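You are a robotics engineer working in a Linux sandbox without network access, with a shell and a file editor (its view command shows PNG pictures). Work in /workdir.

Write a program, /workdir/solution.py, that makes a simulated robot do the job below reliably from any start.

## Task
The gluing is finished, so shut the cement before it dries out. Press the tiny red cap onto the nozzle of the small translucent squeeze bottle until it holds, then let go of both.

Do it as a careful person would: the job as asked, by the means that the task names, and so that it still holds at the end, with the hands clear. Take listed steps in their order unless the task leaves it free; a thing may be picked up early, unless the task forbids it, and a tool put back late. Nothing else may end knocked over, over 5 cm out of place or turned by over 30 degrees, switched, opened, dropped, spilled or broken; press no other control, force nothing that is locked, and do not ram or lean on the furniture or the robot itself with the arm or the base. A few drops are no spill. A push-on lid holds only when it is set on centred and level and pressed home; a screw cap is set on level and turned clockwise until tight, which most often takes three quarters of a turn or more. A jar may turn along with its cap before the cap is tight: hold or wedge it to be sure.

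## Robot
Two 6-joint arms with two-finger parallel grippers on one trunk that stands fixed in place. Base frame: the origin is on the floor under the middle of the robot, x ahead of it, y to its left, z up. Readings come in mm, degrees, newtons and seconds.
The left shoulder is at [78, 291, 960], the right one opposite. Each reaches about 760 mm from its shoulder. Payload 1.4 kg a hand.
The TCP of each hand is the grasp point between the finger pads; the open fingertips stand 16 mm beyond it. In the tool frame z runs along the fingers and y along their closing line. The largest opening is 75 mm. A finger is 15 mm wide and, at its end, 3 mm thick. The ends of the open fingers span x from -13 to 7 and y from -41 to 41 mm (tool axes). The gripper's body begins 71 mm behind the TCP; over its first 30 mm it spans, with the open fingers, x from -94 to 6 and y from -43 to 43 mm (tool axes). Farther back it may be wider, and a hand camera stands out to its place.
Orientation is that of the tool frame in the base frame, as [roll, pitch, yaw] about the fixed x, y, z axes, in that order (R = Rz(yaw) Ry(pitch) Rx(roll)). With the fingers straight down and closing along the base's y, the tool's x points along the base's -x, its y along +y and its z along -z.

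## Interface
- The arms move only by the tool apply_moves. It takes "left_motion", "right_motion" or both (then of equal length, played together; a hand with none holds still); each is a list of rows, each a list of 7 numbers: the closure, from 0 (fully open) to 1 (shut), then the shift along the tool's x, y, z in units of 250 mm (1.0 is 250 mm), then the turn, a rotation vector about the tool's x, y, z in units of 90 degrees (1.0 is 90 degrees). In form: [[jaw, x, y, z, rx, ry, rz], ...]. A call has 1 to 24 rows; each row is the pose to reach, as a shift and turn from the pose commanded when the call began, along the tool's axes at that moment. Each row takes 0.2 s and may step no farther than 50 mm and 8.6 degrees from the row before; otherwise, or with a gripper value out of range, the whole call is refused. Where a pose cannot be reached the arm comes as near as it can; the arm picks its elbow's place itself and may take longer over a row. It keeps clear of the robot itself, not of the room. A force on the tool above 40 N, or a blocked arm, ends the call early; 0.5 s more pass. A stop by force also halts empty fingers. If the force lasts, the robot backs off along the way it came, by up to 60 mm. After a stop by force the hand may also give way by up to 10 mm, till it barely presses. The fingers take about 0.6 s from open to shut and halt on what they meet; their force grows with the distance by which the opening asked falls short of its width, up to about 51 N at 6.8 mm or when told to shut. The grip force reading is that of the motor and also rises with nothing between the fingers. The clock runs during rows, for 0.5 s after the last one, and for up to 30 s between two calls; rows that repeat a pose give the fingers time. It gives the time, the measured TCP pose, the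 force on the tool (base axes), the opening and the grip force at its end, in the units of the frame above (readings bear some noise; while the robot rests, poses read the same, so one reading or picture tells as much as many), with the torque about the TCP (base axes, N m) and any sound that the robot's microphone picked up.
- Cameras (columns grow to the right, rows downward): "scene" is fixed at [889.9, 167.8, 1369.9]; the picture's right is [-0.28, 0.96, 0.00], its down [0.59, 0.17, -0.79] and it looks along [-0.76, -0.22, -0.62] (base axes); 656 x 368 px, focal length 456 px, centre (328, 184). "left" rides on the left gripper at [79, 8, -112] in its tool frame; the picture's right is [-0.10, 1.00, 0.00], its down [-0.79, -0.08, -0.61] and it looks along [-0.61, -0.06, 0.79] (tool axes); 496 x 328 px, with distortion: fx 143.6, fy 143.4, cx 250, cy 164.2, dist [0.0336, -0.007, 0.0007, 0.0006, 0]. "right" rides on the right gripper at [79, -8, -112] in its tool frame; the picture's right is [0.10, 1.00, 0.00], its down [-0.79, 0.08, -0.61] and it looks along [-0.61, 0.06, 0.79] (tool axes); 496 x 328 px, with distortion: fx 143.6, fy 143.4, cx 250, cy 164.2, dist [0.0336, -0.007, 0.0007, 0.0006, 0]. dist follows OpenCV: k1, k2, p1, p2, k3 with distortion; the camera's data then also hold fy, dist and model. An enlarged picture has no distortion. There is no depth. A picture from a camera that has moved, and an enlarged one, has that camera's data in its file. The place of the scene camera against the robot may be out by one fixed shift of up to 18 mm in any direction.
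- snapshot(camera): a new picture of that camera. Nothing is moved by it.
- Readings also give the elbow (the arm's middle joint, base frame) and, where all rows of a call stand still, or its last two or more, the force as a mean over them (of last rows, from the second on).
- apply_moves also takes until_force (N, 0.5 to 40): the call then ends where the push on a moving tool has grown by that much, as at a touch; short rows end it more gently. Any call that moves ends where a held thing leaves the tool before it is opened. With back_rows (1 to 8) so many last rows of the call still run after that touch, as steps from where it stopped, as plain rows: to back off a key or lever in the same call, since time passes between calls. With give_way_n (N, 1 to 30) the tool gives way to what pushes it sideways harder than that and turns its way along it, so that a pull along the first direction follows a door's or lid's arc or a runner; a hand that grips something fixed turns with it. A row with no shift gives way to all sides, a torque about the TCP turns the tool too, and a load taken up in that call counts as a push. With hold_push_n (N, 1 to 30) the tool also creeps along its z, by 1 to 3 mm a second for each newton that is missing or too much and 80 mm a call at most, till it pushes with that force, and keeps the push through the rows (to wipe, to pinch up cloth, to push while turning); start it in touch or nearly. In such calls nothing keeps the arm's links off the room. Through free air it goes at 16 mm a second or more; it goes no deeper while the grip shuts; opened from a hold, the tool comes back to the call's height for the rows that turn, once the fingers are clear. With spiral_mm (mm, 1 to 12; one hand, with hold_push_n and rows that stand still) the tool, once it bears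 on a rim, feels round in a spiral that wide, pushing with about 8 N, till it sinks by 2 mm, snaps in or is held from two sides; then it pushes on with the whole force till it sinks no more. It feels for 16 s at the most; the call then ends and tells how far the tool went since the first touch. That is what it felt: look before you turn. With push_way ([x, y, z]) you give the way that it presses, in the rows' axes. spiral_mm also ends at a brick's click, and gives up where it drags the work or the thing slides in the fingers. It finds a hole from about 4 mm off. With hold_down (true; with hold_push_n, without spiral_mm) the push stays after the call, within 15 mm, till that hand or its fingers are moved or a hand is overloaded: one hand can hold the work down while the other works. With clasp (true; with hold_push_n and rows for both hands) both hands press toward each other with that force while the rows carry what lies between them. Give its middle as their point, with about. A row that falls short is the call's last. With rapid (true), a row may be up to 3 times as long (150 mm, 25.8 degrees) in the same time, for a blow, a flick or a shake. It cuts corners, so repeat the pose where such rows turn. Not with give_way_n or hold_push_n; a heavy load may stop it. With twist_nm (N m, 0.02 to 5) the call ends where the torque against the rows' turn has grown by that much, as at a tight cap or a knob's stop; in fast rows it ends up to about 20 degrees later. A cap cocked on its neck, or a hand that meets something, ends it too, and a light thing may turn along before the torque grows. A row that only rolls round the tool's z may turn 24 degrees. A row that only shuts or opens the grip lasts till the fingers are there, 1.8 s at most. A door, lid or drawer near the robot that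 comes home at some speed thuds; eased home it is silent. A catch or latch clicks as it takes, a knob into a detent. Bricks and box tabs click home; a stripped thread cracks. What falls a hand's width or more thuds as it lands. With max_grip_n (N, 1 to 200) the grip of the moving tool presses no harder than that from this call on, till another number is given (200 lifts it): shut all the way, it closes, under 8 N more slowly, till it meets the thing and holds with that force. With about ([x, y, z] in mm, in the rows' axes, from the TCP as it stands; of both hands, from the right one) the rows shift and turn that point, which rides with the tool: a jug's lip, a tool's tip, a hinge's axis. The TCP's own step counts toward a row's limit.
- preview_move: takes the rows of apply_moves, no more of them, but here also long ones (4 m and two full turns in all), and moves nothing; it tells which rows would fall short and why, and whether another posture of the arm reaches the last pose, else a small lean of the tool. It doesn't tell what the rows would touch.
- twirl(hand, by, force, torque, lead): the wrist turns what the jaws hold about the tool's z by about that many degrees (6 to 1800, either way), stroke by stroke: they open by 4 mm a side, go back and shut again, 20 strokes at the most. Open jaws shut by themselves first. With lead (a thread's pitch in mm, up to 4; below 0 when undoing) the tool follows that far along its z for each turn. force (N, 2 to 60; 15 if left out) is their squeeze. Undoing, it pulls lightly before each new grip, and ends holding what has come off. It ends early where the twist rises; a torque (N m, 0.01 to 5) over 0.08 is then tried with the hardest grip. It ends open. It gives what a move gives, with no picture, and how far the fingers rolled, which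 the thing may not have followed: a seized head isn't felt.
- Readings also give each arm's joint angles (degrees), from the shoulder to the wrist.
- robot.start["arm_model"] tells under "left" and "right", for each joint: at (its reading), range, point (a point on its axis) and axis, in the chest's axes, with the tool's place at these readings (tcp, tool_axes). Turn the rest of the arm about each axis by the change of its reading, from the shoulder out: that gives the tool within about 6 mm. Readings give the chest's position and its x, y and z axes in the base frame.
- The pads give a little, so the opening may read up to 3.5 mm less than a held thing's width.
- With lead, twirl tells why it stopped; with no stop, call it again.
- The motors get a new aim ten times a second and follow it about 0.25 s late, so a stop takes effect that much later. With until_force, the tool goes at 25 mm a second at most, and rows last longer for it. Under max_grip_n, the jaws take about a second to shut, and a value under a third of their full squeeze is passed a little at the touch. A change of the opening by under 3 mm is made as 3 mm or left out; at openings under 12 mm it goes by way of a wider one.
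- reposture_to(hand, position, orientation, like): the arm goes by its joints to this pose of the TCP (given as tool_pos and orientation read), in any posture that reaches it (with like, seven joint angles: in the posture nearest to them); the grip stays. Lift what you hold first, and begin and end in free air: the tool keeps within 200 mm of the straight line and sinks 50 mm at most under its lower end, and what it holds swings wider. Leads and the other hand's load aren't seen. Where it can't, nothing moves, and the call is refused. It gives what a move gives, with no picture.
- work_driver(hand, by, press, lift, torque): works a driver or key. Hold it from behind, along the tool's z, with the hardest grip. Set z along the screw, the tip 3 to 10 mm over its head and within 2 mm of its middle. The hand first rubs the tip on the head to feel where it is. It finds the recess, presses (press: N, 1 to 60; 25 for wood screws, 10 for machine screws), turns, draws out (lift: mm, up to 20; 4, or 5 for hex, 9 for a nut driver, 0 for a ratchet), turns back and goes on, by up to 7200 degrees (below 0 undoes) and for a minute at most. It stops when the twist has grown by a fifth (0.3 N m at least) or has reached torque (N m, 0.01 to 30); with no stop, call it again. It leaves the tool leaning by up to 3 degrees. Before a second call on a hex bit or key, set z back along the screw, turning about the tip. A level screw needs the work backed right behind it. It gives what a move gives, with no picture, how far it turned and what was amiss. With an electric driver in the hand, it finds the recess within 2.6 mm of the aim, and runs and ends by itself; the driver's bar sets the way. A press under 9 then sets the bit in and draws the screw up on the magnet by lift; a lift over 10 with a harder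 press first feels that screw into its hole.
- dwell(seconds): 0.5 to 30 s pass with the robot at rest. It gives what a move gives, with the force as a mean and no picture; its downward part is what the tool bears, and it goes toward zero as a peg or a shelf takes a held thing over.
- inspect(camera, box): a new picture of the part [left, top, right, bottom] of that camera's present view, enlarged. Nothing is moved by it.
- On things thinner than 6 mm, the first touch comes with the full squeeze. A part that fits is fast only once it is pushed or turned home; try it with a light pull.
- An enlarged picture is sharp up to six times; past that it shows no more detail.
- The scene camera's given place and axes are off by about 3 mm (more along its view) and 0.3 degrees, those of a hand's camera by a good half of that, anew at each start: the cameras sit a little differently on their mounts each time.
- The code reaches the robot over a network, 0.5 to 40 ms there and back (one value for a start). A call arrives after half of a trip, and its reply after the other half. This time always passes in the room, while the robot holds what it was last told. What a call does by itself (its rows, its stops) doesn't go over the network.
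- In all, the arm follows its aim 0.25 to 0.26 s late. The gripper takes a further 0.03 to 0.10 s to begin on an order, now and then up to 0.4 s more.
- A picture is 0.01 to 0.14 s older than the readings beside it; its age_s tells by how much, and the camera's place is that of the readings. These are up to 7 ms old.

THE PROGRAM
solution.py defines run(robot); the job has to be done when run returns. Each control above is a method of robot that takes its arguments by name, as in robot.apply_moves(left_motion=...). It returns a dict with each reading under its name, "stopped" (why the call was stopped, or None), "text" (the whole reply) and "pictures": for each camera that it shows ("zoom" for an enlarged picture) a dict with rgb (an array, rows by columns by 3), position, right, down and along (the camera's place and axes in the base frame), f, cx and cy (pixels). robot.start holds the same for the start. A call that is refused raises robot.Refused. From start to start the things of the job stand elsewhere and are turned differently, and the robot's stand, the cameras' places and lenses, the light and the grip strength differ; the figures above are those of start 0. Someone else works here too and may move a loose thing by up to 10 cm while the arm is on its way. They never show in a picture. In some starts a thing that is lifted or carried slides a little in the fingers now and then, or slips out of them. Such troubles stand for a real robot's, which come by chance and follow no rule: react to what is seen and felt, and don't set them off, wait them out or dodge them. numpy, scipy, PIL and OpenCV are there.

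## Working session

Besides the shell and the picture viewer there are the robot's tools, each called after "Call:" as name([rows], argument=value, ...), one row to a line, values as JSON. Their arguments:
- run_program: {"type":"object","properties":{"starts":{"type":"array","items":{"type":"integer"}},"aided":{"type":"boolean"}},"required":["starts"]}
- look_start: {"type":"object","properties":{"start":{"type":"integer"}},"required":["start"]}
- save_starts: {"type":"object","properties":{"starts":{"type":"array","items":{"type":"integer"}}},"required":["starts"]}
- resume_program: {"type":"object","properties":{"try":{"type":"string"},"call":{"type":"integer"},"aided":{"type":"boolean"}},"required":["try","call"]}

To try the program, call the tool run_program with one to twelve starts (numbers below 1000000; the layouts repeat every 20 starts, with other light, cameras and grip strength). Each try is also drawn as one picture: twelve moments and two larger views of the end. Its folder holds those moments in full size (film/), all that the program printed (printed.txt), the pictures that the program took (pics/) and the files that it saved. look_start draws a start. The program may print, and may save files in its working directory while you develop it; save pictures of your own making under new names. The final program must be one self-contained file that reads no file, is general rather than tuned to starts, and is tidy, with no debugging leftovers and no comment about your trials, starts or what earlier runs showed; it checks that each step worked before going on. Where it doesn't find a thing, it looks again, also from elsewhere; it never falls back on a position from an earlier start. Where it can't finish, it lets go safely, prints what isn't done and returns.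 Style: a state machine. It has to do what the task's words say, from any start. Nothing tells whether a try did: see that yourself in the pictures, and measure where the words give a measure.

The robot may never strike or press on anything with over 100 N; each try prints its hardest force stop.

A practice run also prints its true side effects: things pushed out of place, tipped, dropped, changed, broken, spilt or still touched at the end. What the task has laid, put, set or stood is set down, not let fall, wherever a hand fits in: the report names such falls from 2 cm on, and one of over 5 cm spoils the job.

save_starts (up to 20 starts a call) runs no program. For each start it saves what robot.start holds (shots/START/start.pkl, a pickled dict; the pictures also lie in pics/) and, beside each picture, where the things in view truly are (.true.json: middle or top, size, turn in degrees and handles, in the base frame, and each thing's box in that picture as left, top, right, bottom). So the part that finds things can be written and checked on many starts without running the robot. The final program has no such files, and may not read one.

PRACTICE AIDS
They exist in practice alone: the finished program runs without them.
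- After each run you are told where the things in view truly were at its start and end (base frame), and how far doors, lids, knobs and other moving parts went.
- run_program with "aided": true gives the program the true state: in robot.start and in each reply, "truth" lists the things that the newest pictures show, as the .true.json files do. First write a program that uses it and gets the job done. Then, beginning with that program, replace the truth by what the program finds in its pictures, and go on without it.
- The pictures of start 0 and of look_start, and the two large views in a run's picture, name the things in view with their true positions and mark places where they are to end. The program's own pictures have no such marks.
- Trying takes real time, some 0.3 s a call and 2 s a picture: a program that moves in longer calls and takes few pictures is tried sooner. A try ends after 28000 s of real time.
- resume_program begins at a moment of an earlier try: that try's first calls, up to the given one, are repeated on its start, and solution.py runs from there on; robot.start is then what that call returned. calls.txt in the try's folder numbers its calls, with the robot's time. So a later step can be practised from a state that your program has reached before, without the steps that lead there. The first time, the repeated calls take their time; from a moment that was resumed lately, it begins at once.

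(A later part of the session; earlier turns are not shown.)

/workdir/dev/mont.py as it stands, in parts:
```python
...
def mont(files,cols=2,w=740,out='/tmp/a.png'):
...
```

```bash
cd /workdir; cat dev/core.py
```

```text
import cv2
import numpy as np
from scipy.ndimage import gaussian_filter1d
from scipy.spatial.transform import Rotation

UP = np.array([0.0, 0.0, 1.0])
TABLE_Z = 750.0

# Profiles of the two round things: (radius, height) in mm, from the foot up.
CAP = np.array([[0, 0], [4.6, 0], [4.6, 1.8], [4.0, 3.2], [3.38, 11.3], [2.62, 12.4], [0, 12.4]])
BOTTLE = np.array([[0, 0], [19.5, 0], [20.9, 1.2], [20.9, 44.5], [18.1, 52.2], [14.2, 56.1], [8.5, 59.5],
                   [9.5, 59.51], [9.5, 66.0], [8.3, 66.05], [3.5, 72.4], [2.4, 82.6], [0, 82.6]])
CAP_HEIGHT, BOTTLE_HEIGHT, COLLAR_FOOT = CAP[-1, 1], BOTTLE[-1, 1], 59.5

# The arm: joint stiffness (N m / rad), and a detour (degrees) that brings every joint in from one side.
STIFFNESS = np.array([80.0, 80.0, 80.0, 10.0, 10.0, 10.0])
DETOUR = np.array([0.8, -2.5, 2.5, -3.0, 1.5, 1.5])
TRAIL = np.array([0.23, -0.6, 0.55, -0.4, 0.35, 0.35])
OPENING = 75.0


def unit(v):
    v = np.asarray(v, float)
    return v / np.linalg.norm(v, axis=-1, keepdims=True)


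def turn(rotvec):
    return Rotation.from_rotvec(rotvec).as_matrix()


def turn_between(a, b):
    """The smallest rotation that takes direction a to direction b."""
    c = np.cross(a, b)
    s = np.linalg.norm(c)
    return turn(c / s * np.arctan2(s, np.dot(a, b))) if s > 1e-9 else np.eye(3)


def angle_between(a, b):
    return np.degrees(np.arccos(np.clip(np.dot(unit(a), unit(b)), -1, 1)))


def heading_vector(heading):
    return np.array([np.cos(np.radians(heading)), np.sin(np.radians(heading)), 0.0])


def hand_axes(heading, lean):
    """Tool axes with a level closing line and the fingers leaning from straight down toward heading."""
    return turn(UP * np.radians(heading)) @ turn([0, -np.radians(lean), 0]) @ np.diag([-1.0, 1.0, -1.0])


class View:
    """One picture with its camera's geometry."""

    def __init__(self, picture, position, axes):
        self.rgb = picture["rgb"].astype(np.float32)
        self.position, self.axes = np.array(position, float), axes
        self.f = np.array([picture["f"], picture.get("fy", picture["f"])])
        self.centre = np.array([picture["cx"], picture["cy"]]) - 0.5
        self.dist = picture.get("dist")
        self.size = np.array(self.rgb.shape[1::-1])

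    def project(self, points):
        d = (np.asarray(points, float) - self.position) @ self.axes.T
        depth = np.maximum(d[..., 2], 1.0)
        x, y = d[..., 0] / depth, d[..., 1] / depth
        if self.dist is not None:
            k1, k2, p1, p2, k3 = self.dist
            r2 = np.minimum(x * x + y * y, 5.0)
            k = 1 + r2 * (k1 + r2 * (k2 + r2 * k3))
            x, y = x * k + 2 * p1 * x * y + p2 * (r2 + 2 * x * x), y * k + p1 * (r2 + 2 * y * y) + 2 * p2 * x * y
        return np.stack([x, y], -1) * self.f + self.centre

    def ray(self, pixel):
        xy = (np.asarray(pixel, float) - self.centre) / self.f
        if self.dist is not None:
            xy = cv2.undistortPoints(xy.reshape(-1, 1, 2), np.eye(3), np.array(self.dist, float)).reshape(xy.shape)
        return unit(np.concatenate([xy, np.ones(xy.shape[:-1] + (1,))], -1) @ self.axes)

    def depth(self, points):
        return (np.asarray(points, float) - self.position) @ self.axes[2]

    def scale(self, point):
        """Pixels per mm at that point."""
        return self.f[0] / self.depth(point)

    def at_depth(self, pixel, point):
        """The place seen at pixel that lies as deep in the view as point."""
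        ray = self.ray(pixel)
        return self.position + ray * self.depth(point) / (ray @ self.axes[2])

    def at_height(self, pixel, z):
        ray = self.ray(pixel)
        return self.position + ray * ((z - self.position[2]) / np.minimum(ray[..., 2:], -1e-3))

    def shows(self, pixels, margin=0):
        return ((pixels >= margin) & (pixels <= self.size - 1 - margin)).all(-1)

    def redness(self):
        return self.rgb[..., 0] - self.rgb[..., 1]

    def blueness(self):
        return np.log((self.rgb[..., 2] + 15) / (self.rgb[..., 0] + 15))

    def brightness(self):
        return np.log(self.rgb[..., :2].mean(-1) + 10)


def sample(image, pixels):
    flat = pixels.reshape(-1, pixels.shape[-2], 2).astype(np.float32)
    values = cv2.remap(image, flat[..., 0], flat[..., 1], cv2.INTER_LINEAR, borderMode=cv2.BORDER_REPLICATE)
    return values.reshape(pixels.shape[:-1] + image.shape[2:])


class Camera:
    """The scene camera, or the one that rides on an arm."""

    def __init__(self, robot, name, arm=None):
        self.robot, self.name, self.arm = robot, name, arm
        self.first = robot.start["pictures"][name]
        self.position = np.array(self.first["position"], float)
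        self.axes = np.array([self.first[k] for k in ("right", "down", "along")], float)
        if arm:
            p, R = arm.pose()
            self.position, self.axes = R.T @ (self.position - p), self.axes @ R

    def view(self, picture):
        if self.arm is None:
            return View(picture, self.position, self.axes)
        p, R = self.arm.pose()
        return View(picture, p + R @ self.position, self.axes @ R.T)

    def look(self):
        return self.view(self.robot.snapshot(camera=self.name)["pictures"][self.name])

    def zoom(self, point, span):
        """An enlarged view, about span mm high, around point; None if the camera doesn't face it."""
        whole = self.view(self.first)
        pixel = whole.project(point)
        if whole.depth(point) < 20 or not whole.shows(pixel, -8):
            return None
        height = span * whole.f[0] * np.linalg.norm(point - whole.position) / whole.depth(point) ** 2
        box = np.round(whole.size * np.clip(height / whole.size[1], 1 / 8, 1)).astype(int)
        corner = np.clip(np.round(pixel - box / 2).astype(int), 0, whole.size - box)
        reply = self.robot.inspect(camera=self.name, box=[int(v) for v in (*corner, *(corner + box))])
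        return self.view(reply["pictures"]["zoom"])


def outline(profile, foot, axis, eye, step):
    """Silhouette of a round body as seen from eye: points, their normals and their heights."""
    to_eye = eye - foot
    eye_z = to_eye @ axis
    eye_r = max(np.linalg.norm(to_eye - eye_z * axis), 1e-6)
    ex = (to_eye - eye_z * axis) / eye_r
    ey = np.cross(axis, ex)
    edges = np.diff(profile, axis=0)
    slope = np.arctan2(-edges[:, 0], edges[:, 1])
    rows = []
    for i, edge in enumerate(edges):
        if abs(np.cos(slope[i])) > 1e-3:
            n = max(1, int(np.linalg.norm(edge) / step))
            r, z = (profile[i] + ((np.arange(n) + 0.5) / n)[:, None] * edge).T
            cosine = (r + np.tan(slope[i]) * (z - eye_z)) / eye_r
            for side in (1, -1):
                rows.append(np.c_[r, z, side * np.arccos(np.clip(cosine, -1, 1)), np.full(n, slope[i])][abs(cosine) < 1])
        if i + 1 < len(edges) and slope[i + 1] > slope[i]:
            r, z = profile[i + 1]
            n = max(8, int(2 * np.pi * r / step))
            phi = ((np.arange(n) + 0.5) / n * 2 - 1) * np.pi
            tilt = np.arctan((eye_r * np.cos(phi) - r) / (z - eye_z + 1e-9))
            rows.append(np.c_[np.full(n, r), np.full(n, z), phi, tilt][(tilt > slope[i]) & (tilt < slope[i + 1])])
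    r, z, phi, tilt = np.vstack(rows).T
    outward = np.cos(phi)[:, None] * ex + np.sin(phi)[:, None] * ey
    points = foot + r[:, None] * outward + z[:, None] * axis
    normals = np.cos(tilt)[:, None] * outward + np.sin(tilt)[:, None] * axis
    reach = 2.2 * profile[:, 0].max() + 0.5 * profile[-1, 1]
    along = np.linspace(-reach, reach, 61)[None, :, None] * unit(points - eye)[:, None]
    probe = (points + normals * 0.01 * profile[:, 0].max() - foot)[:, None] + along
    probe_z = probe @ axis
    probe_r = np.sqrt(np.maximum((probe ** 2).sum(-1) - probe_z ** 2, 0))
    free = ~(probe_r < np.interp(probe_z, profile[1:-1, 1], profile[1:-1, 0], left=0, right=0)).any(1)
    return points[free], normals[free], z[free]


class Body:
    """Pose of a round body, with the share of its silhouette that a picture confirmed."""

    def __init__(self, profile, foot, axis=UP, match=0.0):
        self.profile, self.foot, self.axis, self.match = profile, np.array(foot, float), unit(axis), match

    @property
    def top(self):
        return self.foot + self.axis * self.profile[-1, 1]

    @property
    def middle(self):
        return (self.foot + self.top) / 2

    def moved(self, shift, rotation=np.eye(3)):
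        return Body(self.profile, rotation @ self.foot + shift, rotation @ self.axis, self.match)

    def outline(self, view, spacing=2.0):
        points, normals, heights = outline(self.profile, self.foot, self.axis, view.position,
                                           spacing / view.scale(self.middle))
        return points, normals, heights, view.project(points), unit((normals @ view.axes.T)[:, :2])


def fit_silhouette(view, body, edge_strength, floor, widths, tilt_sd=0.1, range_sd=10.0, keep=None, pin=None):
    """Moves body till its silhouette lies on the picture's edges, searching widths (pixels) in turn."""
    start = body
    for width in widths:
        points, normals, heights, pixels, across = body.outline(view)
        use = view.shows(pixels, 3) & (True if keep is None else keep(points, heights))
        if use.sum() < 12:
            return Body(body.profile, body.foot, body.axis)
        points, normals, heights, pixels, across = (a[use] for a in (points, normals, heights, pixels, across))
        steps = np.arange(-width - 3, width + 3.01, 0.5)
        strength = edge_strength(pixels[:, None] + steps[None, :, None] * across[:, None], heights)[:, 4:-4]
        steps = steps[4:-4]
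        best = (strength * (1 - 0.3 * (steps / (width + 1)) ** 2))[:, 1:-1].argmax(1) + 1
        before, peak, after = (strength[np.arange(len(best)), best + k] for k in (-1, 0, 1))
        offset = steps[best] + 0.25 * np.clip((before - after) / np.minimum(before - 2 * peak + after, -1e-9), -1, 1)
        gain = view.scale(points) / np.linalg.norm((normals @ view.axes.T)[:, :2], axis=1)
        pivot = body.middle
        rows = np.c_[normals, np.cross(points - pivot, normals)] * gain[:, None]
        sight = unit(pivot - view.position)
        prior = np.vstack([np.r_[sight, 0, 0, 0] / range_sd, np.c_[np.zeros((3, 3)), np.eye(3)] / tilt_sd])
        wanted = np.r_[(start.middle - pivot) @ sight / range_sd, np.cross(body.axis, start.axis) / tilt_sd]
        if pin is not None:
            ways = np.cross(view.ray(pin), view.axes[:2])
            firm = 4 * view.scale(body.top)
            prior = np.vstack([prior, np.c_[ways, np.cross(body.top - pivot, ways)] * firm])
            wanted = np.r_[wanted, ways @ (view.position - body.top) * firm]
        found, change = peak > floor, np.zeros(6)
        for spread in (0.6 * width, 0.3 * width, 0.2 * width):
            weight = found / (1 + ((offset - rows @ change) / max(spread, 0.5)) ** 2) ** 2
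            change = np.linalg.solve(rows.T @ (rows * weight[:, None]) + prior.T @ prior + 1e-3 * np.eye(6),
                                     rows.T @ (weight * offset) + prior.T @ wanted)
        match = np.mean(found & (abs(offset - rows @ change) < 1.2))
        axis = turn(change[3:]) @ body.axis
        body = Body(body.profile, pivot + change[:3] - axis * body.profile[-1, 1] / 2, axis, match)
    return body


def fit_cap(view, cap, widths=(8, 5, 3, 2, 2), **options):
    red = view.redness()

    def edge_strength(pixels, heights):
        return -gaussian_filter1d(sample(red, pixels), 2.0, axis=1, order=1)

    return fit_silhouette(view, cap, edge_strength, 0.04 * np.percentile(red, 99.9), widths, **options)


def fit_bottle(view, bottle, widths=(8, 5, 3, 2, 2), **options):
    blue, bright = view.blueness(), view.brightness()

    def edge_strength(pixels, heights):
        body = -4 * gaussian_filter1d(sample(blue, pixels), (2.0), axis=1, order=1)
        head = abs(gaussian_filter1d(sample(bright, pixels), 1.6, axis=1, order=1))
        return np.where((heights < COLLAR_FOOT)[:, None], body, head)

    return fit_silhouette(view, bottle, edge_strength, 0.008, widths, **options)


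def bore_contrast(view, tip, axis):
    """For each pixel, how much darker a nozzle's bore there is than its rim: at the least, and in the mean."""
    first = unit(np.cross(axis, [1.0, 0.3, 0.1]))
    spread = np.c_[view.project(tip + first), view.project(tip + np.cross(axis, first))] - view.project(tip)[:, None]
    half = int(np.ceil(2.6 * np.linalg.norm(spread, axis=1).max())) + 1
    fine = (np.arange((2 * half + 1) * 4) + 0.5) / 4 - half - 0.5
    face = np.stack(np.meshgrid(fine, fine), -1) @ np.linalg.pinv(spread).T
    radius, angle = np.linalg.norm(face, axis=-1), np.arctan2(face[..., 1], face[..., 0])
    bright = view.brightness()

    def mean_over(mask):
        kernel = cv2.resize(mask.astype(np.float32), (2 * half + 1,) * 2, interpolation=cv2.INTER_AREA)
        return cv2.filter2D(bright, -1, kernel / max(kernel.sum(), 1e-6))

    bore = mean_over(radius < 1.25)
    rim = [mean_over((radius > 1.6) & (radius < 2.3) & (np.cos(angle - k * np.pi / 3) > 0.866)) for k in range(6)]
    return np.min(rim, 0) - bore, np.mean(rim, 0) - bore


def find_bore(view, tip, axis, within):
    """The pixel of the nozzle's bore, no farther than within mm from where tip shows, and its contrast."""
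    least, mean = bore_contrast(view, tip, axis)
    grid = np.stack(np.meshgrid(*map(np.arange, view.size)), -1)
    near = np.linalg.norm(grid - view.project(tip), axis=-1) < within * view.scale(tip)
    score = np.where(near & view.shows(grid, 4), least + mean, -1.0)
    peak = np.array(np.unravel_index(score.argmax(), score.shape))[::-1]
    close = np.linalg.norm(grid - peak, axis=-1) < 1.2 * view.scale(tip) + 1
    weight = np.maximum(mean - 0.7 * mean[peak[1], peak[0]], 0) * close + 1e-9 * close
    return (grid * weight[..., None]).sum((0, 1)) / weight.sum(), score.max() / 2


class Arm:
    """One arm: its kinematics, the pose last commanded and the latest readings."""

    def __init__(self, robot, side):
        self.robot, self.side, self.reply = robot, side, robot.start
        model = robot.start["arm_model"][side]
        self.joints = [i for i, axis in enumerate(model["axis"]) if np.linalg.norm(axis) > 0.5]
        chest, chest_axes = np.array(robot.start["chest position"]), np.array(robot.start["chest axes"])
        self.home = np.array(model["at"])[self.joints]
        self.limits = np.array(model["range"])[self.joints]
        self.points = np.array(model["point"])[self.joints] @ chest_axes + chest
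        self.axes = unit(np.array(model["axis"])[self.joints] @ chest_axes)
        self.tcp = np.array(model["tcp"]) @ chest_axes + chest
        self.tool = Rotation.from_matrix((np.array(model["tool_axes"]) @ chest_axes).T).as_matrix()
        self.aim, self.gap = self.home.copy(), OPENING
        self.camera = Camera(robot, side, self)

    def reading(self, name):
        return np.array(self.reply[f"{self.side}_{name}"], float)

    def pose(self):
        return self.reading("tool_pos"), Rotation.from_euler("xyz", self.reading("orientation"), degrees=True).as_matrix()

    def angles(self):
        read = self.reading("joint angles")[self.joints]
        solved = self.solve(*self.pose(), read, margin=-5)
        return read if solved is None else solved

    def chain(self, q):
        """Tool position and axes, joint points and joint axes at the angles q."""
        R, t, points, axes = np.eye(3), np.zeros(3), [], []
        for point, axis, step in zip(self.points, self.axes, turn(self.axes * np.radians(q - self.home)[:, None])):
            points.append(R @ point + t)
            axes.append(R @ axis)
            R, t = R @ step, t + R @ (point - step @ point)
        return R @ self.tcp + t, R @ self.tool, np.array(points), np.array(axes)

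    def solve(self, p, R, seed=None, margin=2.0):
        """Joint angles for a tool pose, or None if it is out of reach."""
        q = np.array(self.aim if seed is None else seed, float)
        for _ in range(40):
            at, axes, points, joint_axes = self.chain(q)
            error = np.r_[p - at, 200 * Rotation.from_matrix(R @ axes.T).as_rotvec()]
            if np.linalg.norm(error) < 0.03:
                return q
            J = np.vstack([np.cross(joint_axes, at - points).T, 200 * joint_axes.T])
            step = np.degrees(np.linalg.solve(J.T @ J + 20 * np.eye(6), J.T @ error))
            new = np.clip(q + step * min(1, 20 / abs(step).max()), self.limits[:, 0] + margin, self.limits[:, 1] - margin)
            if abs(new - q).max() < 1e-3:
                break
            q = new
        return None

    def bearing(self, point):
        return np.degrees(np.arctan2(*(point - self.points[0])[1::-1]))

    def play(self, path, **options):
        """Runs through a list of joint angles, one row each."""
        for first in range(0, len(path), 24):
            part = path[first:first + 24]
            p0, R0 = self.chain(self.aim)[:2]
            rows = []
            for q in part:
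                p, R = self.chain(q)[:2]
                rotation = Rotation.from_matrix(R0.T @ R).as_rotvec(degrees=True)
                rows.append([float(v) for v in (1 - self.gap / OPENING, *(R0.T @ (p - p0) / 250), *(rotation / 90))])
            self.reply = self.robot.apply_moves(**{self.side + "_motion": rows}, **options)
            self.aim = np.array(part[-1])
            if self.reply["stopped"] or "out of reach" in self.reply["text"]:
                raise RuntimeError(self.reply["text"])

    def ramp(self, start, end, pace=1.0):
        """Joint angles in even steps from start to end, each within a row's limits."""
        n = 1
        while True:
            path = [start + (end - start) * k / n for k in range(n + 1)]
            poses = [self.chain(q)[:2] for q in path]
            worst = max(max(np.linalg.norm(b[0] - a[0]) / 40, Rotation.from_matrix(a[1].T @ b[1]).magnitude() / 0.13)
                        for a, b in zip(poses, poses[1:])) / pace
            if worst <= 1:
                return path[1:]
            n = max(n + 1, int(n * worst))

    def move(self, q, pace=1.0):
        self.play(self.ramp(self.aim, q, pace) + [q])

    def settle(self, q):
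        """Comes to rest at q with every joint arriving from the same side, which makes friction repeatable."""
        aim = q - TRAIL
        self.play(self.ramp(self.aim, aim + DETOUR, 0.4) + [aim + DETOUR * k for k in (1, 0.7, 0.4, 0.15, 0, 0)])

    def grip(self, gap, force=None):
        self.gap = gap
        self.play([self.aim] * 2, **({"max_grip_n": force} if force else {}))
```

```bash
cd /workdir; cat dev/dbg.py dev/e8.py dev/mont.py; ls runs runs/010_start1 runs/010_start1/pics; cat runs/010_start1/calls.txt | cut -c1-200; cat runs/010_start1/printed.txt
```

```text
import pickle
np.set_printoptions(precision=2, suppress=True, linewidth=160)
def st(a): return f"{a.side} t={a.reply['time']} p={a.reading('tool_pos')} F={a.reading('contact_force')} gap={a.reading('finger_gap')} gf={a.reading('gripper_force')}"
def red_blob(view, near, within):
    red=view.redness(); m=(red>0.25*(view.rgb[...,0]+10))&(red>20)
    n,lab,stt,cen=cv2.connectedComponentsWithStats(m.astype(np.uint8))
    sc=view.scale(near); best=None
    for i in range(1,n):
        a=stt[i,4]/sc**2; d=np.linalg.norm(cen[i]-view.project(near))/sc
        if 15<a<250 and d<within and (best is None or d<best[0]): best=(d,cen[i],a)
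    return best
def see_cap(A,cap,span):
    v=A.camera.zoom(cap.middle,span); d,c,a=red_blob(v,cap.middle,span/2)
    cap=cap.moved(v.at_depth(c,cap.middle)-cap.middle)
    cap=fit_cap(v,cap); print('cap',cap.foot,np.degrees(cap.axis[:2]),round(cap.match,2)); return cap
def run(robot):
    S=robot.start
    bot=np.array([409,-22,750.]); cap=Body(CAP,[573,-49,750])
    A=Arm(robot,'right'); B=Arm(robot,'left')
    B.move(B.solve(np.array([260,300,1000.]),hand_axes(0,0)))
    h=A.bearing(cap.foot); R=hand_axes(h,35); u=heading_vector(h)
    A.gap=22
    A.move(A.solve(cap.foot+[0,0,130],R))
    A.settle(A.solve(cap.foot-5*u+[0,0,55],R)); cap=see_cap(A,cap,70)
    A.settle(A.solve(cap.foot-5*u+[0,0,38],R)); cap=see_cap(A,cap,45)
    side=R[:,1]; roll=np.arcsin(cap.axis@side); R=turn(-u*roll)@R; print('roll',np.degrees(roll),cap.axis@R[:,1])
    A.settle(A.solve(cap.foot-5*u+[0,0,35],R)); cap=see_cap(A,cap,45)
    A.settle(A.solve(cap.foot-5*u+[0,0,19],R)); cap=see_cap(A,cap,45); print(st(A))
    p,Rm=A.pose(); print('rel',(cap.foot-p)@np.c_[u,side,UP])
    A.grip(0,20); print(st(A)); cap=see_cap(A,cap,45)
    p,Rm=A.pose(); held=cap.moved(-Rm.T@p,Rm.T)
    A.move(A.solve(p+[0,0,30],R),.3); print(st(A)); cap=see_cap(A,held.moved(*A.pose()),45)
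    A.move(A.solve(p+[0,0,130],R),.5); print(st(A))
    h2=A.bearing(bot); R=turn(UP*np.radians(h2-h))@R; u=heading_vector(h2)
    A.move(A.solve(bot-5*u+[0,0,135],R),.5); print(st(A))
    cap=see_cap(A,held.moved(*A.pose()),45)
    v=A.camera.zoom(bot+[0,0,55],150)
    cam=bot+[0,0,150]+heading_vector(h2+65)*240; RB=hand_axes(-35,25)
    q=B.solve(cam-RB@B.camera.position,RB); print(q); B.move(q); print(st(B))
    B.camera.look(); B.camera.zoom(bot+[0,0,80],100)
    robot.snapshot(camera='scene')
import cv2,numpy as np,glob,sys,os
def mont(files,cols=2,w=740,out='/tmp/a.png'):
    ims=[]
    for f in files:
        im=cv2.imread(f) if isinstance(f,str) else f
        h=int(w*2/3); s=min(w/im.shape[1],h/im.shape[0]); im=cv2.resize(im,None,fx=s,fy=s,interpolation=cv2.INTER_CUBIC if s>1 else cv2.INTER_AREA)
        c=np.zeros((h,w,3),np.uint8); c[:min(h,im.shape[0]),:min(w,im.shape[1])]=im[:h,:w]
        if isinstance(f,str): cv2.putText(c,os.path.basename(f)[:-4],(4,16),0,0.5,(0,255,255),1)
        ims.append(c)
    while len(ims)%cols: ims.append(np.zeros_like(ims[0]))
    cv2.imwrite(out,np.vstack([np.hstack(ims[i:i+cols]) for i in range(0,len(ims),cols)]))
if __name__=='__main__':
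    run=glob.glob(f'/workdir/runs/{int(sys.argv[1]):03d}_*')[0]
    fs=sorted(glob.glob(run+'/pics/*.png'))[3:]
    cols=int(sys.argv[2]); sel=sys.argv[3] if len(sys.argv)>3 else ''
    if sel=='z': fs=[f for f in fs if 'zoom' in f]
    elif sel: fs=eval(f'[fs[i] for i in np.r_[{sel}]]')
    print([os.path.basename(f)[:-4] for f in fs]); mont(fs,cols,1480//cols)
runs:
002_start0
003_start0
004_start0
005_start0
006_start1
006_start11
006_start13
006_start14
006_start16
006_start18
006_start19
006_start2
006_start3
006_start6
006_start8
006_start9
007_start0
008_start1
009_start1
009_start19
010_start1

runs/010_start1:
calls.txt
film
film.png
pics
printed.txt
solution.py

runs/010_start1/pics:
000_left.json
000_left.png
000_right.json
000_right.png
000_scene.json
000_scene.png
005_zoom.json
005_zoom.png
007_zoom.json
007_zoom.png
009_zoom.json
009_zoom.png
012_zoom.json
012_zoom.png
014_zoom.json
014_zoom.png
016_zoom.json
016_zoom.png
020_zoom.json
020_zoom.png
021_zoom.json
021_zoom.png
024_left.json
024_left.png
025_zoom.json
025_zoom.png
026_scene.json
026_scene.png
1 2.3 s apply_moves
2 4.9 s apply_moves
3 7.6 s apply_moves
4 7.6 s inspect
5 9.7 s apply_moves
6 9.7 s inspect
7 11.9 s apply_moves
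8 11.9 s inspect
9 14.0 s apply_moves
10 14.0 s inspect
11 15.8 s apply_moves
12 15.8 s inspect
13 17.1 s apply_moves
14 17.1 s inspect
15 19.2 s apply_moves
16 22.0 s apply_moves
17 22.0 s inspect
18 22.0 s inspect
19 24.3 s apply_moves
20 24.3 s snapshot
21 24.4 s inspect
22 24.4 s snapshot
cap [577.86 -47.21 749.64] [-0.52  1.36] 1.0
cap [576.64 -46.85 750.25] [-1.01  1.11] 1.0
roll 1.4464659626467098 6.774057293748528e-07
cap [576.58 -47.18 750.52] [-1.12  1.08] 1.0
cap [576.41 -46.48 750.36] [-1.71  0.5 ] 0.98
right t=14.0 p=[572.  -49.6 770.6] F=[-5.8 -2.6  1.5] gap=21.8 gf=0.0
rel [  5.33   0.87 -20.24]
right t=15.8 p=[572.3 -49.3 770.6] F=[-4.2 -1.3  1.3] gap=7.8 gf=17.5
cap [579.51 -46.96 749.89] [-2.65  4.9 ] 0.49
right t=17.1 p=[568.8 -51.1 787.4] F=[-0.8 -0.8 -3.5] gap=8.2 gf=18.1
cap [575.5  -48.92 766.52] [-0.88  5.83] 0.47
right t=19.2 p=[569.7 -50.  888.2] F=[-8.  -2.7 -2.8] gap=7.8 gf=17.2
right t=22.0 p=[405.3 -27.6 879.9] F=[4.6 3.  0.3] gap=7.8 gf=17.0
cap [411.64 -23.78 859.1 ] [-2.5   4.42] 0.43
[ 22.11  27.19 106.7   21.66  84.59 -11.73]
left t=24.3 p=[447.7 137.4 836.2] F=[-1.1  1.3  0.4] gap=74.9 gf=0.1
```

```bash
cd /workdir; python3 dev/mont.py 10 3 2:11
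```

```text
['009_zoom', '012_zoom', '014_zoom', '016_zoom', '020_zoom', '021_zoom', '024_left', '025_zoom', '026_scene']
```

View /tmp/a.png

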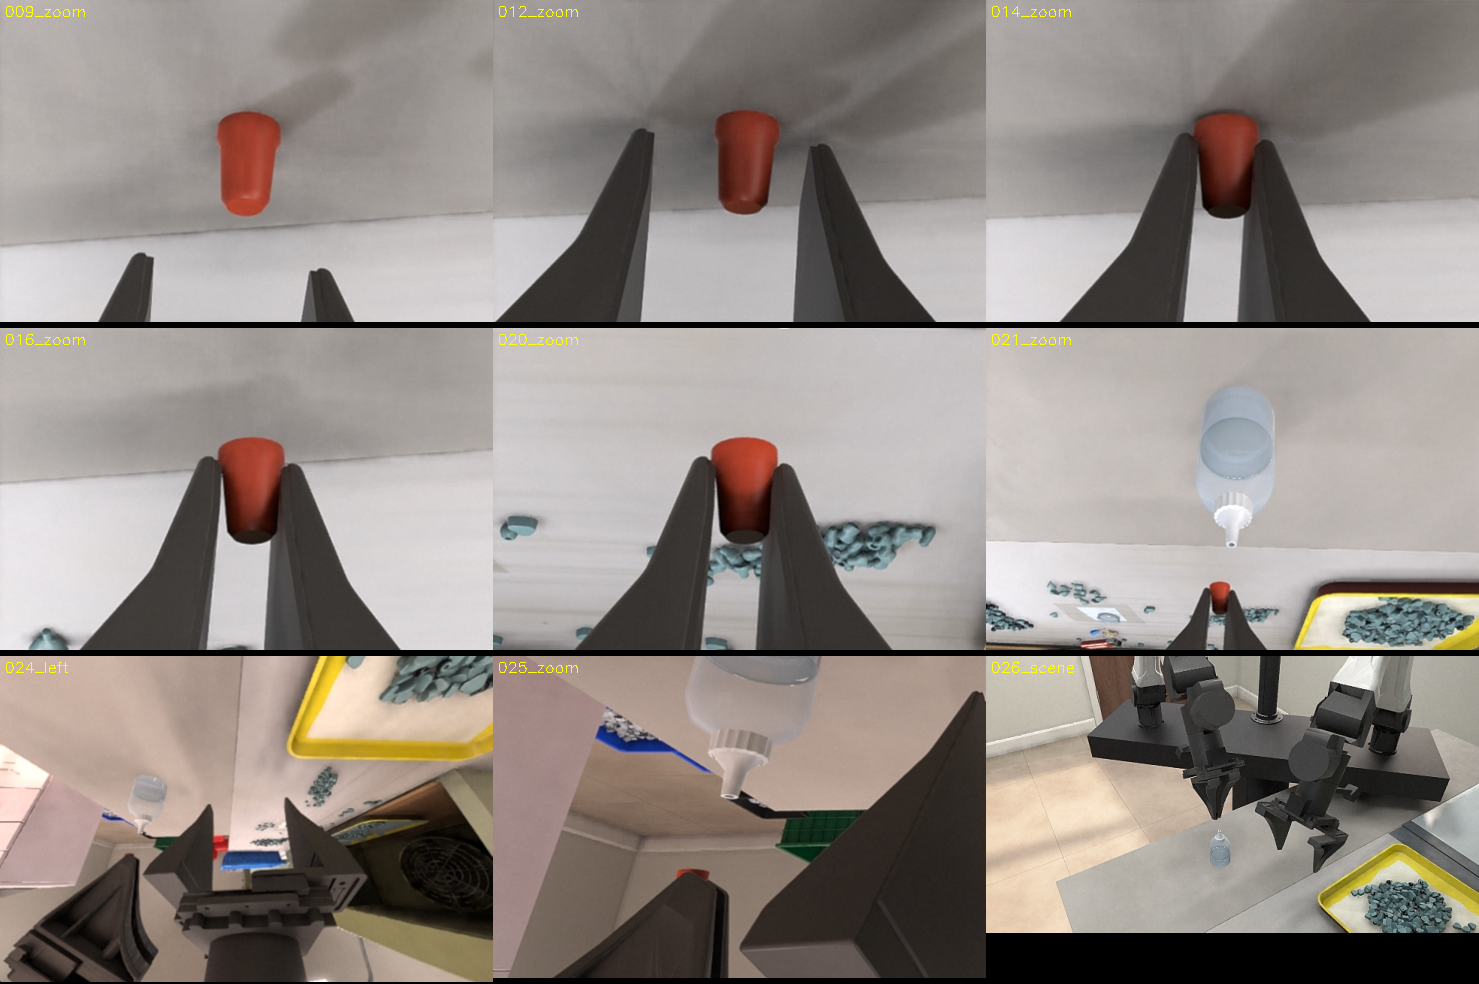

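```bash
cd /workdir; python3 -c "
from dev.mont import mont
mont(['runs/010_start1/pics/025_zoom.png','runs/010_start1/pics/020_zoom.png'],1,1100)"; cat runs/010_start1/pics/025_zoom.json; cat runs/010_start1/pics/020_zoom.json
```

```text
{"position": [353.6, 212.4, 904.0], "right": [0.6396, 0.7672, 0.0478], "down": [0.3231, -0.3247, 0.8889], "along": [0.6976, -0.5531, -0.4555], "f": 526.7, "cx": 631.6, "cy": 92.2, "age_s": 0.045}{"position": [307.6, -111.8, 928.2], "right": [-0.6781, 0.7306, -0.08], "down": [0.1754, 0.2665, 0.9478], "along": [0.7137, 0.6287, -0.3088], "f": 1081.8, "cx": 255.4, "cy": 287.7, "age_s": 0.047}
```

View /tmp/a.png

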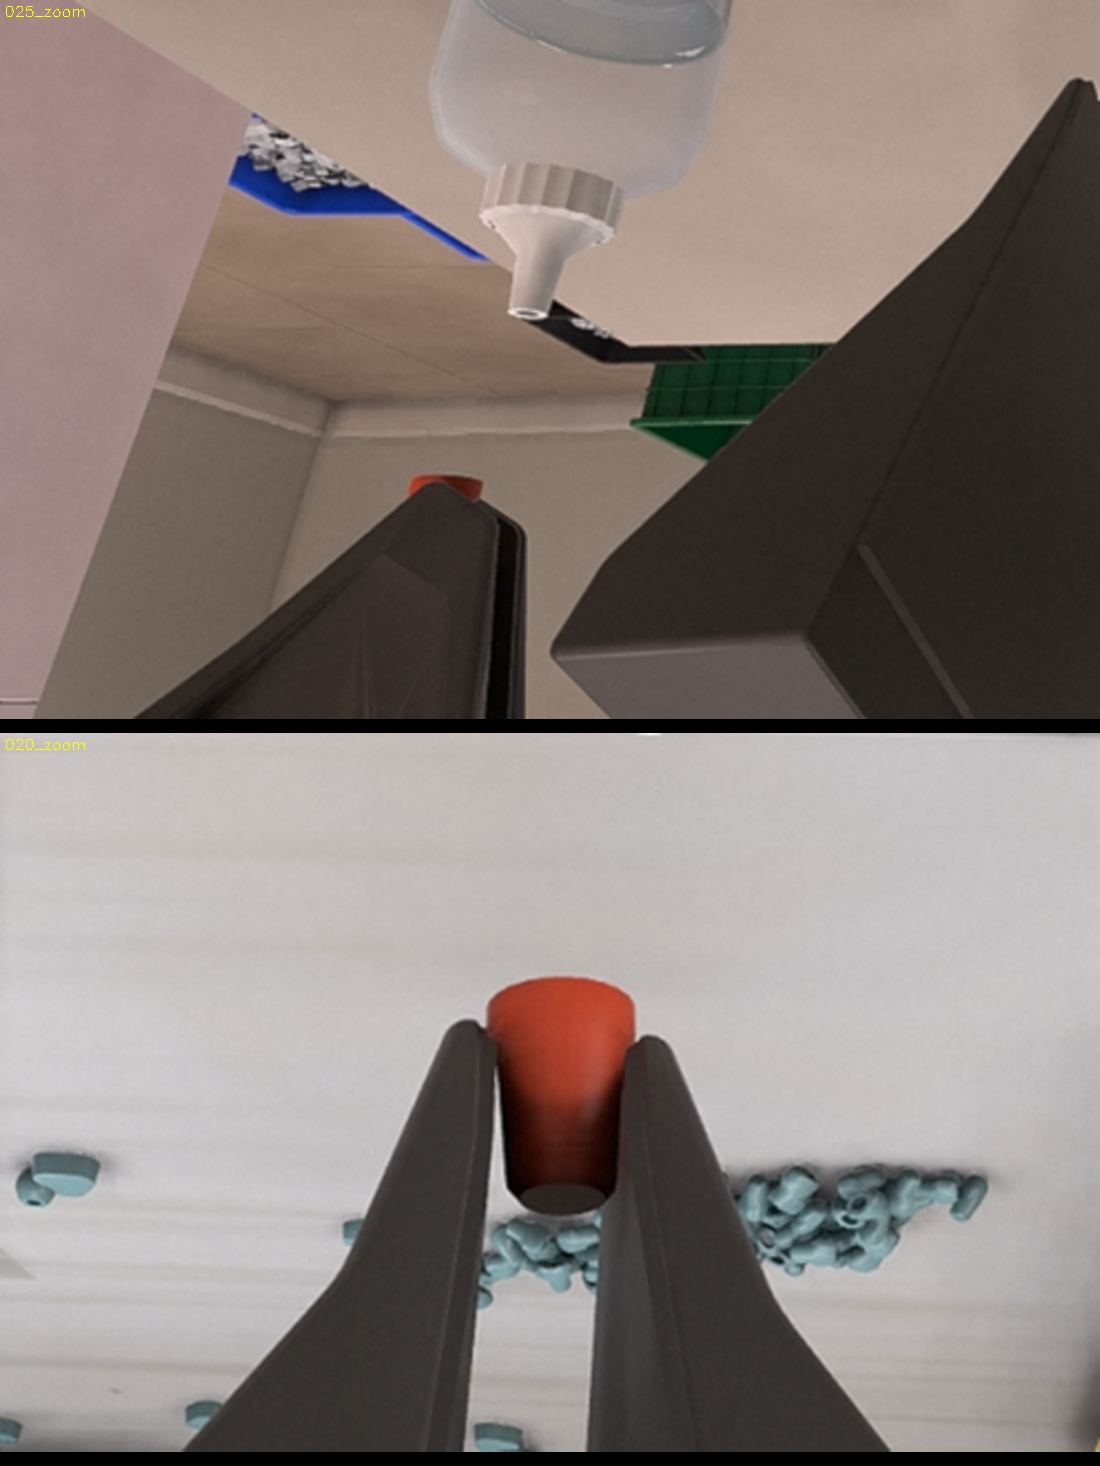

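```bash
cd /workdir; cat dev/vis.py | sed -n 1,200p | grep -n "def \|class "; sed -n '/^def load/,/^def /p' dev/vis.py | head -30; ls runs/006_start1/pics; cat runs/006_start1/printed.txt; cat runs/006_start1/solution.py | sed -n '/^def run/,$p'; cat shots/1/pics/000_scene.true.json | head -c 1500
```

```text
4:def unit(v): v=np.asarray(v,float); return v/np.linalg.norm(v,axis=-1,keepdims=True)
5:class View:
6:    def __init__(s,pic,pos=None,axes=None):
10:    def project(s,P):
16:    def ray(s,uv):
20:def outline(prof,foot,axis,eye,step):
41:def samples(img,uv,n,t):
44:def draw(view,P,s=3,box=None,col=(0,255,0)):
50:def load(path):
53:def orifice_map(view,P,axis):
59:    def k(m): m=cv2.resize(m.astype(np.float32),(2*h+1,2*h+1),interpolation=cv2.INTER_AREA); return m/m.sum()
def load(path):
    import json
    j=json.load(open(path+'.json')); j['rgb']=cv2.imread(path+'.png')[:,:,::-1]; return j
def orifice_map(view,P,axis):
000_left.json
000_left.png
000_right.json
000_right.png
000_scene.json
000_scene.png
001_zoom.json
001_zoom.png
002_zoom.json
002_zoom.png
006_right.json
006_right.png
007_zoom.json
007_zoom.png
008_zoom.json
008_zoom.png
right cmd [409. -22. 941.] t=3.8 pos=[409.1, -23.3, 945.0] ori=[179.9, 38.3, -142.0] F=[1.2, -0.3, 1.8] gap=22.2 gf=0.0 stop=None dq [-0.11 -0.56 -0.09  0.35  0.17  0.35]
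right cmd [409. -22. 866.] t=5.1 pos=[410.5, -21.0, 872.1] ori=[179.9, 38.5, -141.9] F=[0.8, -0.1, 1.9] gap=22.2 gf=0.0 stop=None dq [ 0.02 -0.56 -0.53  0.59  0.19  0.36]
def run(robot):
    S=robot.start
    T={t['name']:np.array(t['centre']) for t in S['truth']}
    bot=T['squeeze bottle of plastic cement']
    pic=S['pictures']['scene']
    rgb=pic['rgb'].astype(float); red=cv2.GaussianBlur(rgb[...,0]-np.maximum(rgb[...,1],rgb[...,2]),(0,0),1.5); red[:300]=0; red[:,:150]=0; red[:,450:]=0
    v,u=np.unravel_index(red.argmax(),red.shape)
    zoomuv(robot,'scene',(u,v),72)
    zoom(robot,'scene',pic,bot,140)
    A=Arm(robot,'right')
    r=np.hypot(bot[0]-60,bot[1]+300)
    Rg=hand(A.az(bot),38 if r<600 else 52)
    A.joint(bot+[0,0,150],Rg,jaw=.7)
    A.go(bot+[0,0,75])
    pic=robot.snapshot(camera='right')['pictures']['right']
    zoom(robot,'right',pic,bot+[0,0,30],82)
    zoom(robot,'right',pic,bot,170)
{"time_s": 0.0, "things": [{"name": "squeeze bottle of plastic cement", "centre": [409.0, -22.0, 791.0], "size": [42.0, 42.0, 83.0], "yaw": 127.0, "tilt": 0, "foot_top_z": [750.0, 833.0], "box": [297, 231, 325, 282]}, {"name": "red cap of the cement bottle", "centre": [573.0, -49.0, 756.0], "size": [9.0, 9.0, 12.0], "yaw": -45.0, "tilt": 0, "foot_top_z": [750.0, 762.0], "box": [257, 353, 264, 364]}, {"name": "square yellow-rimmed tray", "centre": [469.0, 346.0, 760.0], "size": [255.0, 260.0, 20.0], "yaw": -42.0, "tilt": 0, "foot_top_z": [750.0, 770.0], "box": [441, 249, 656, 368]}]}
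```

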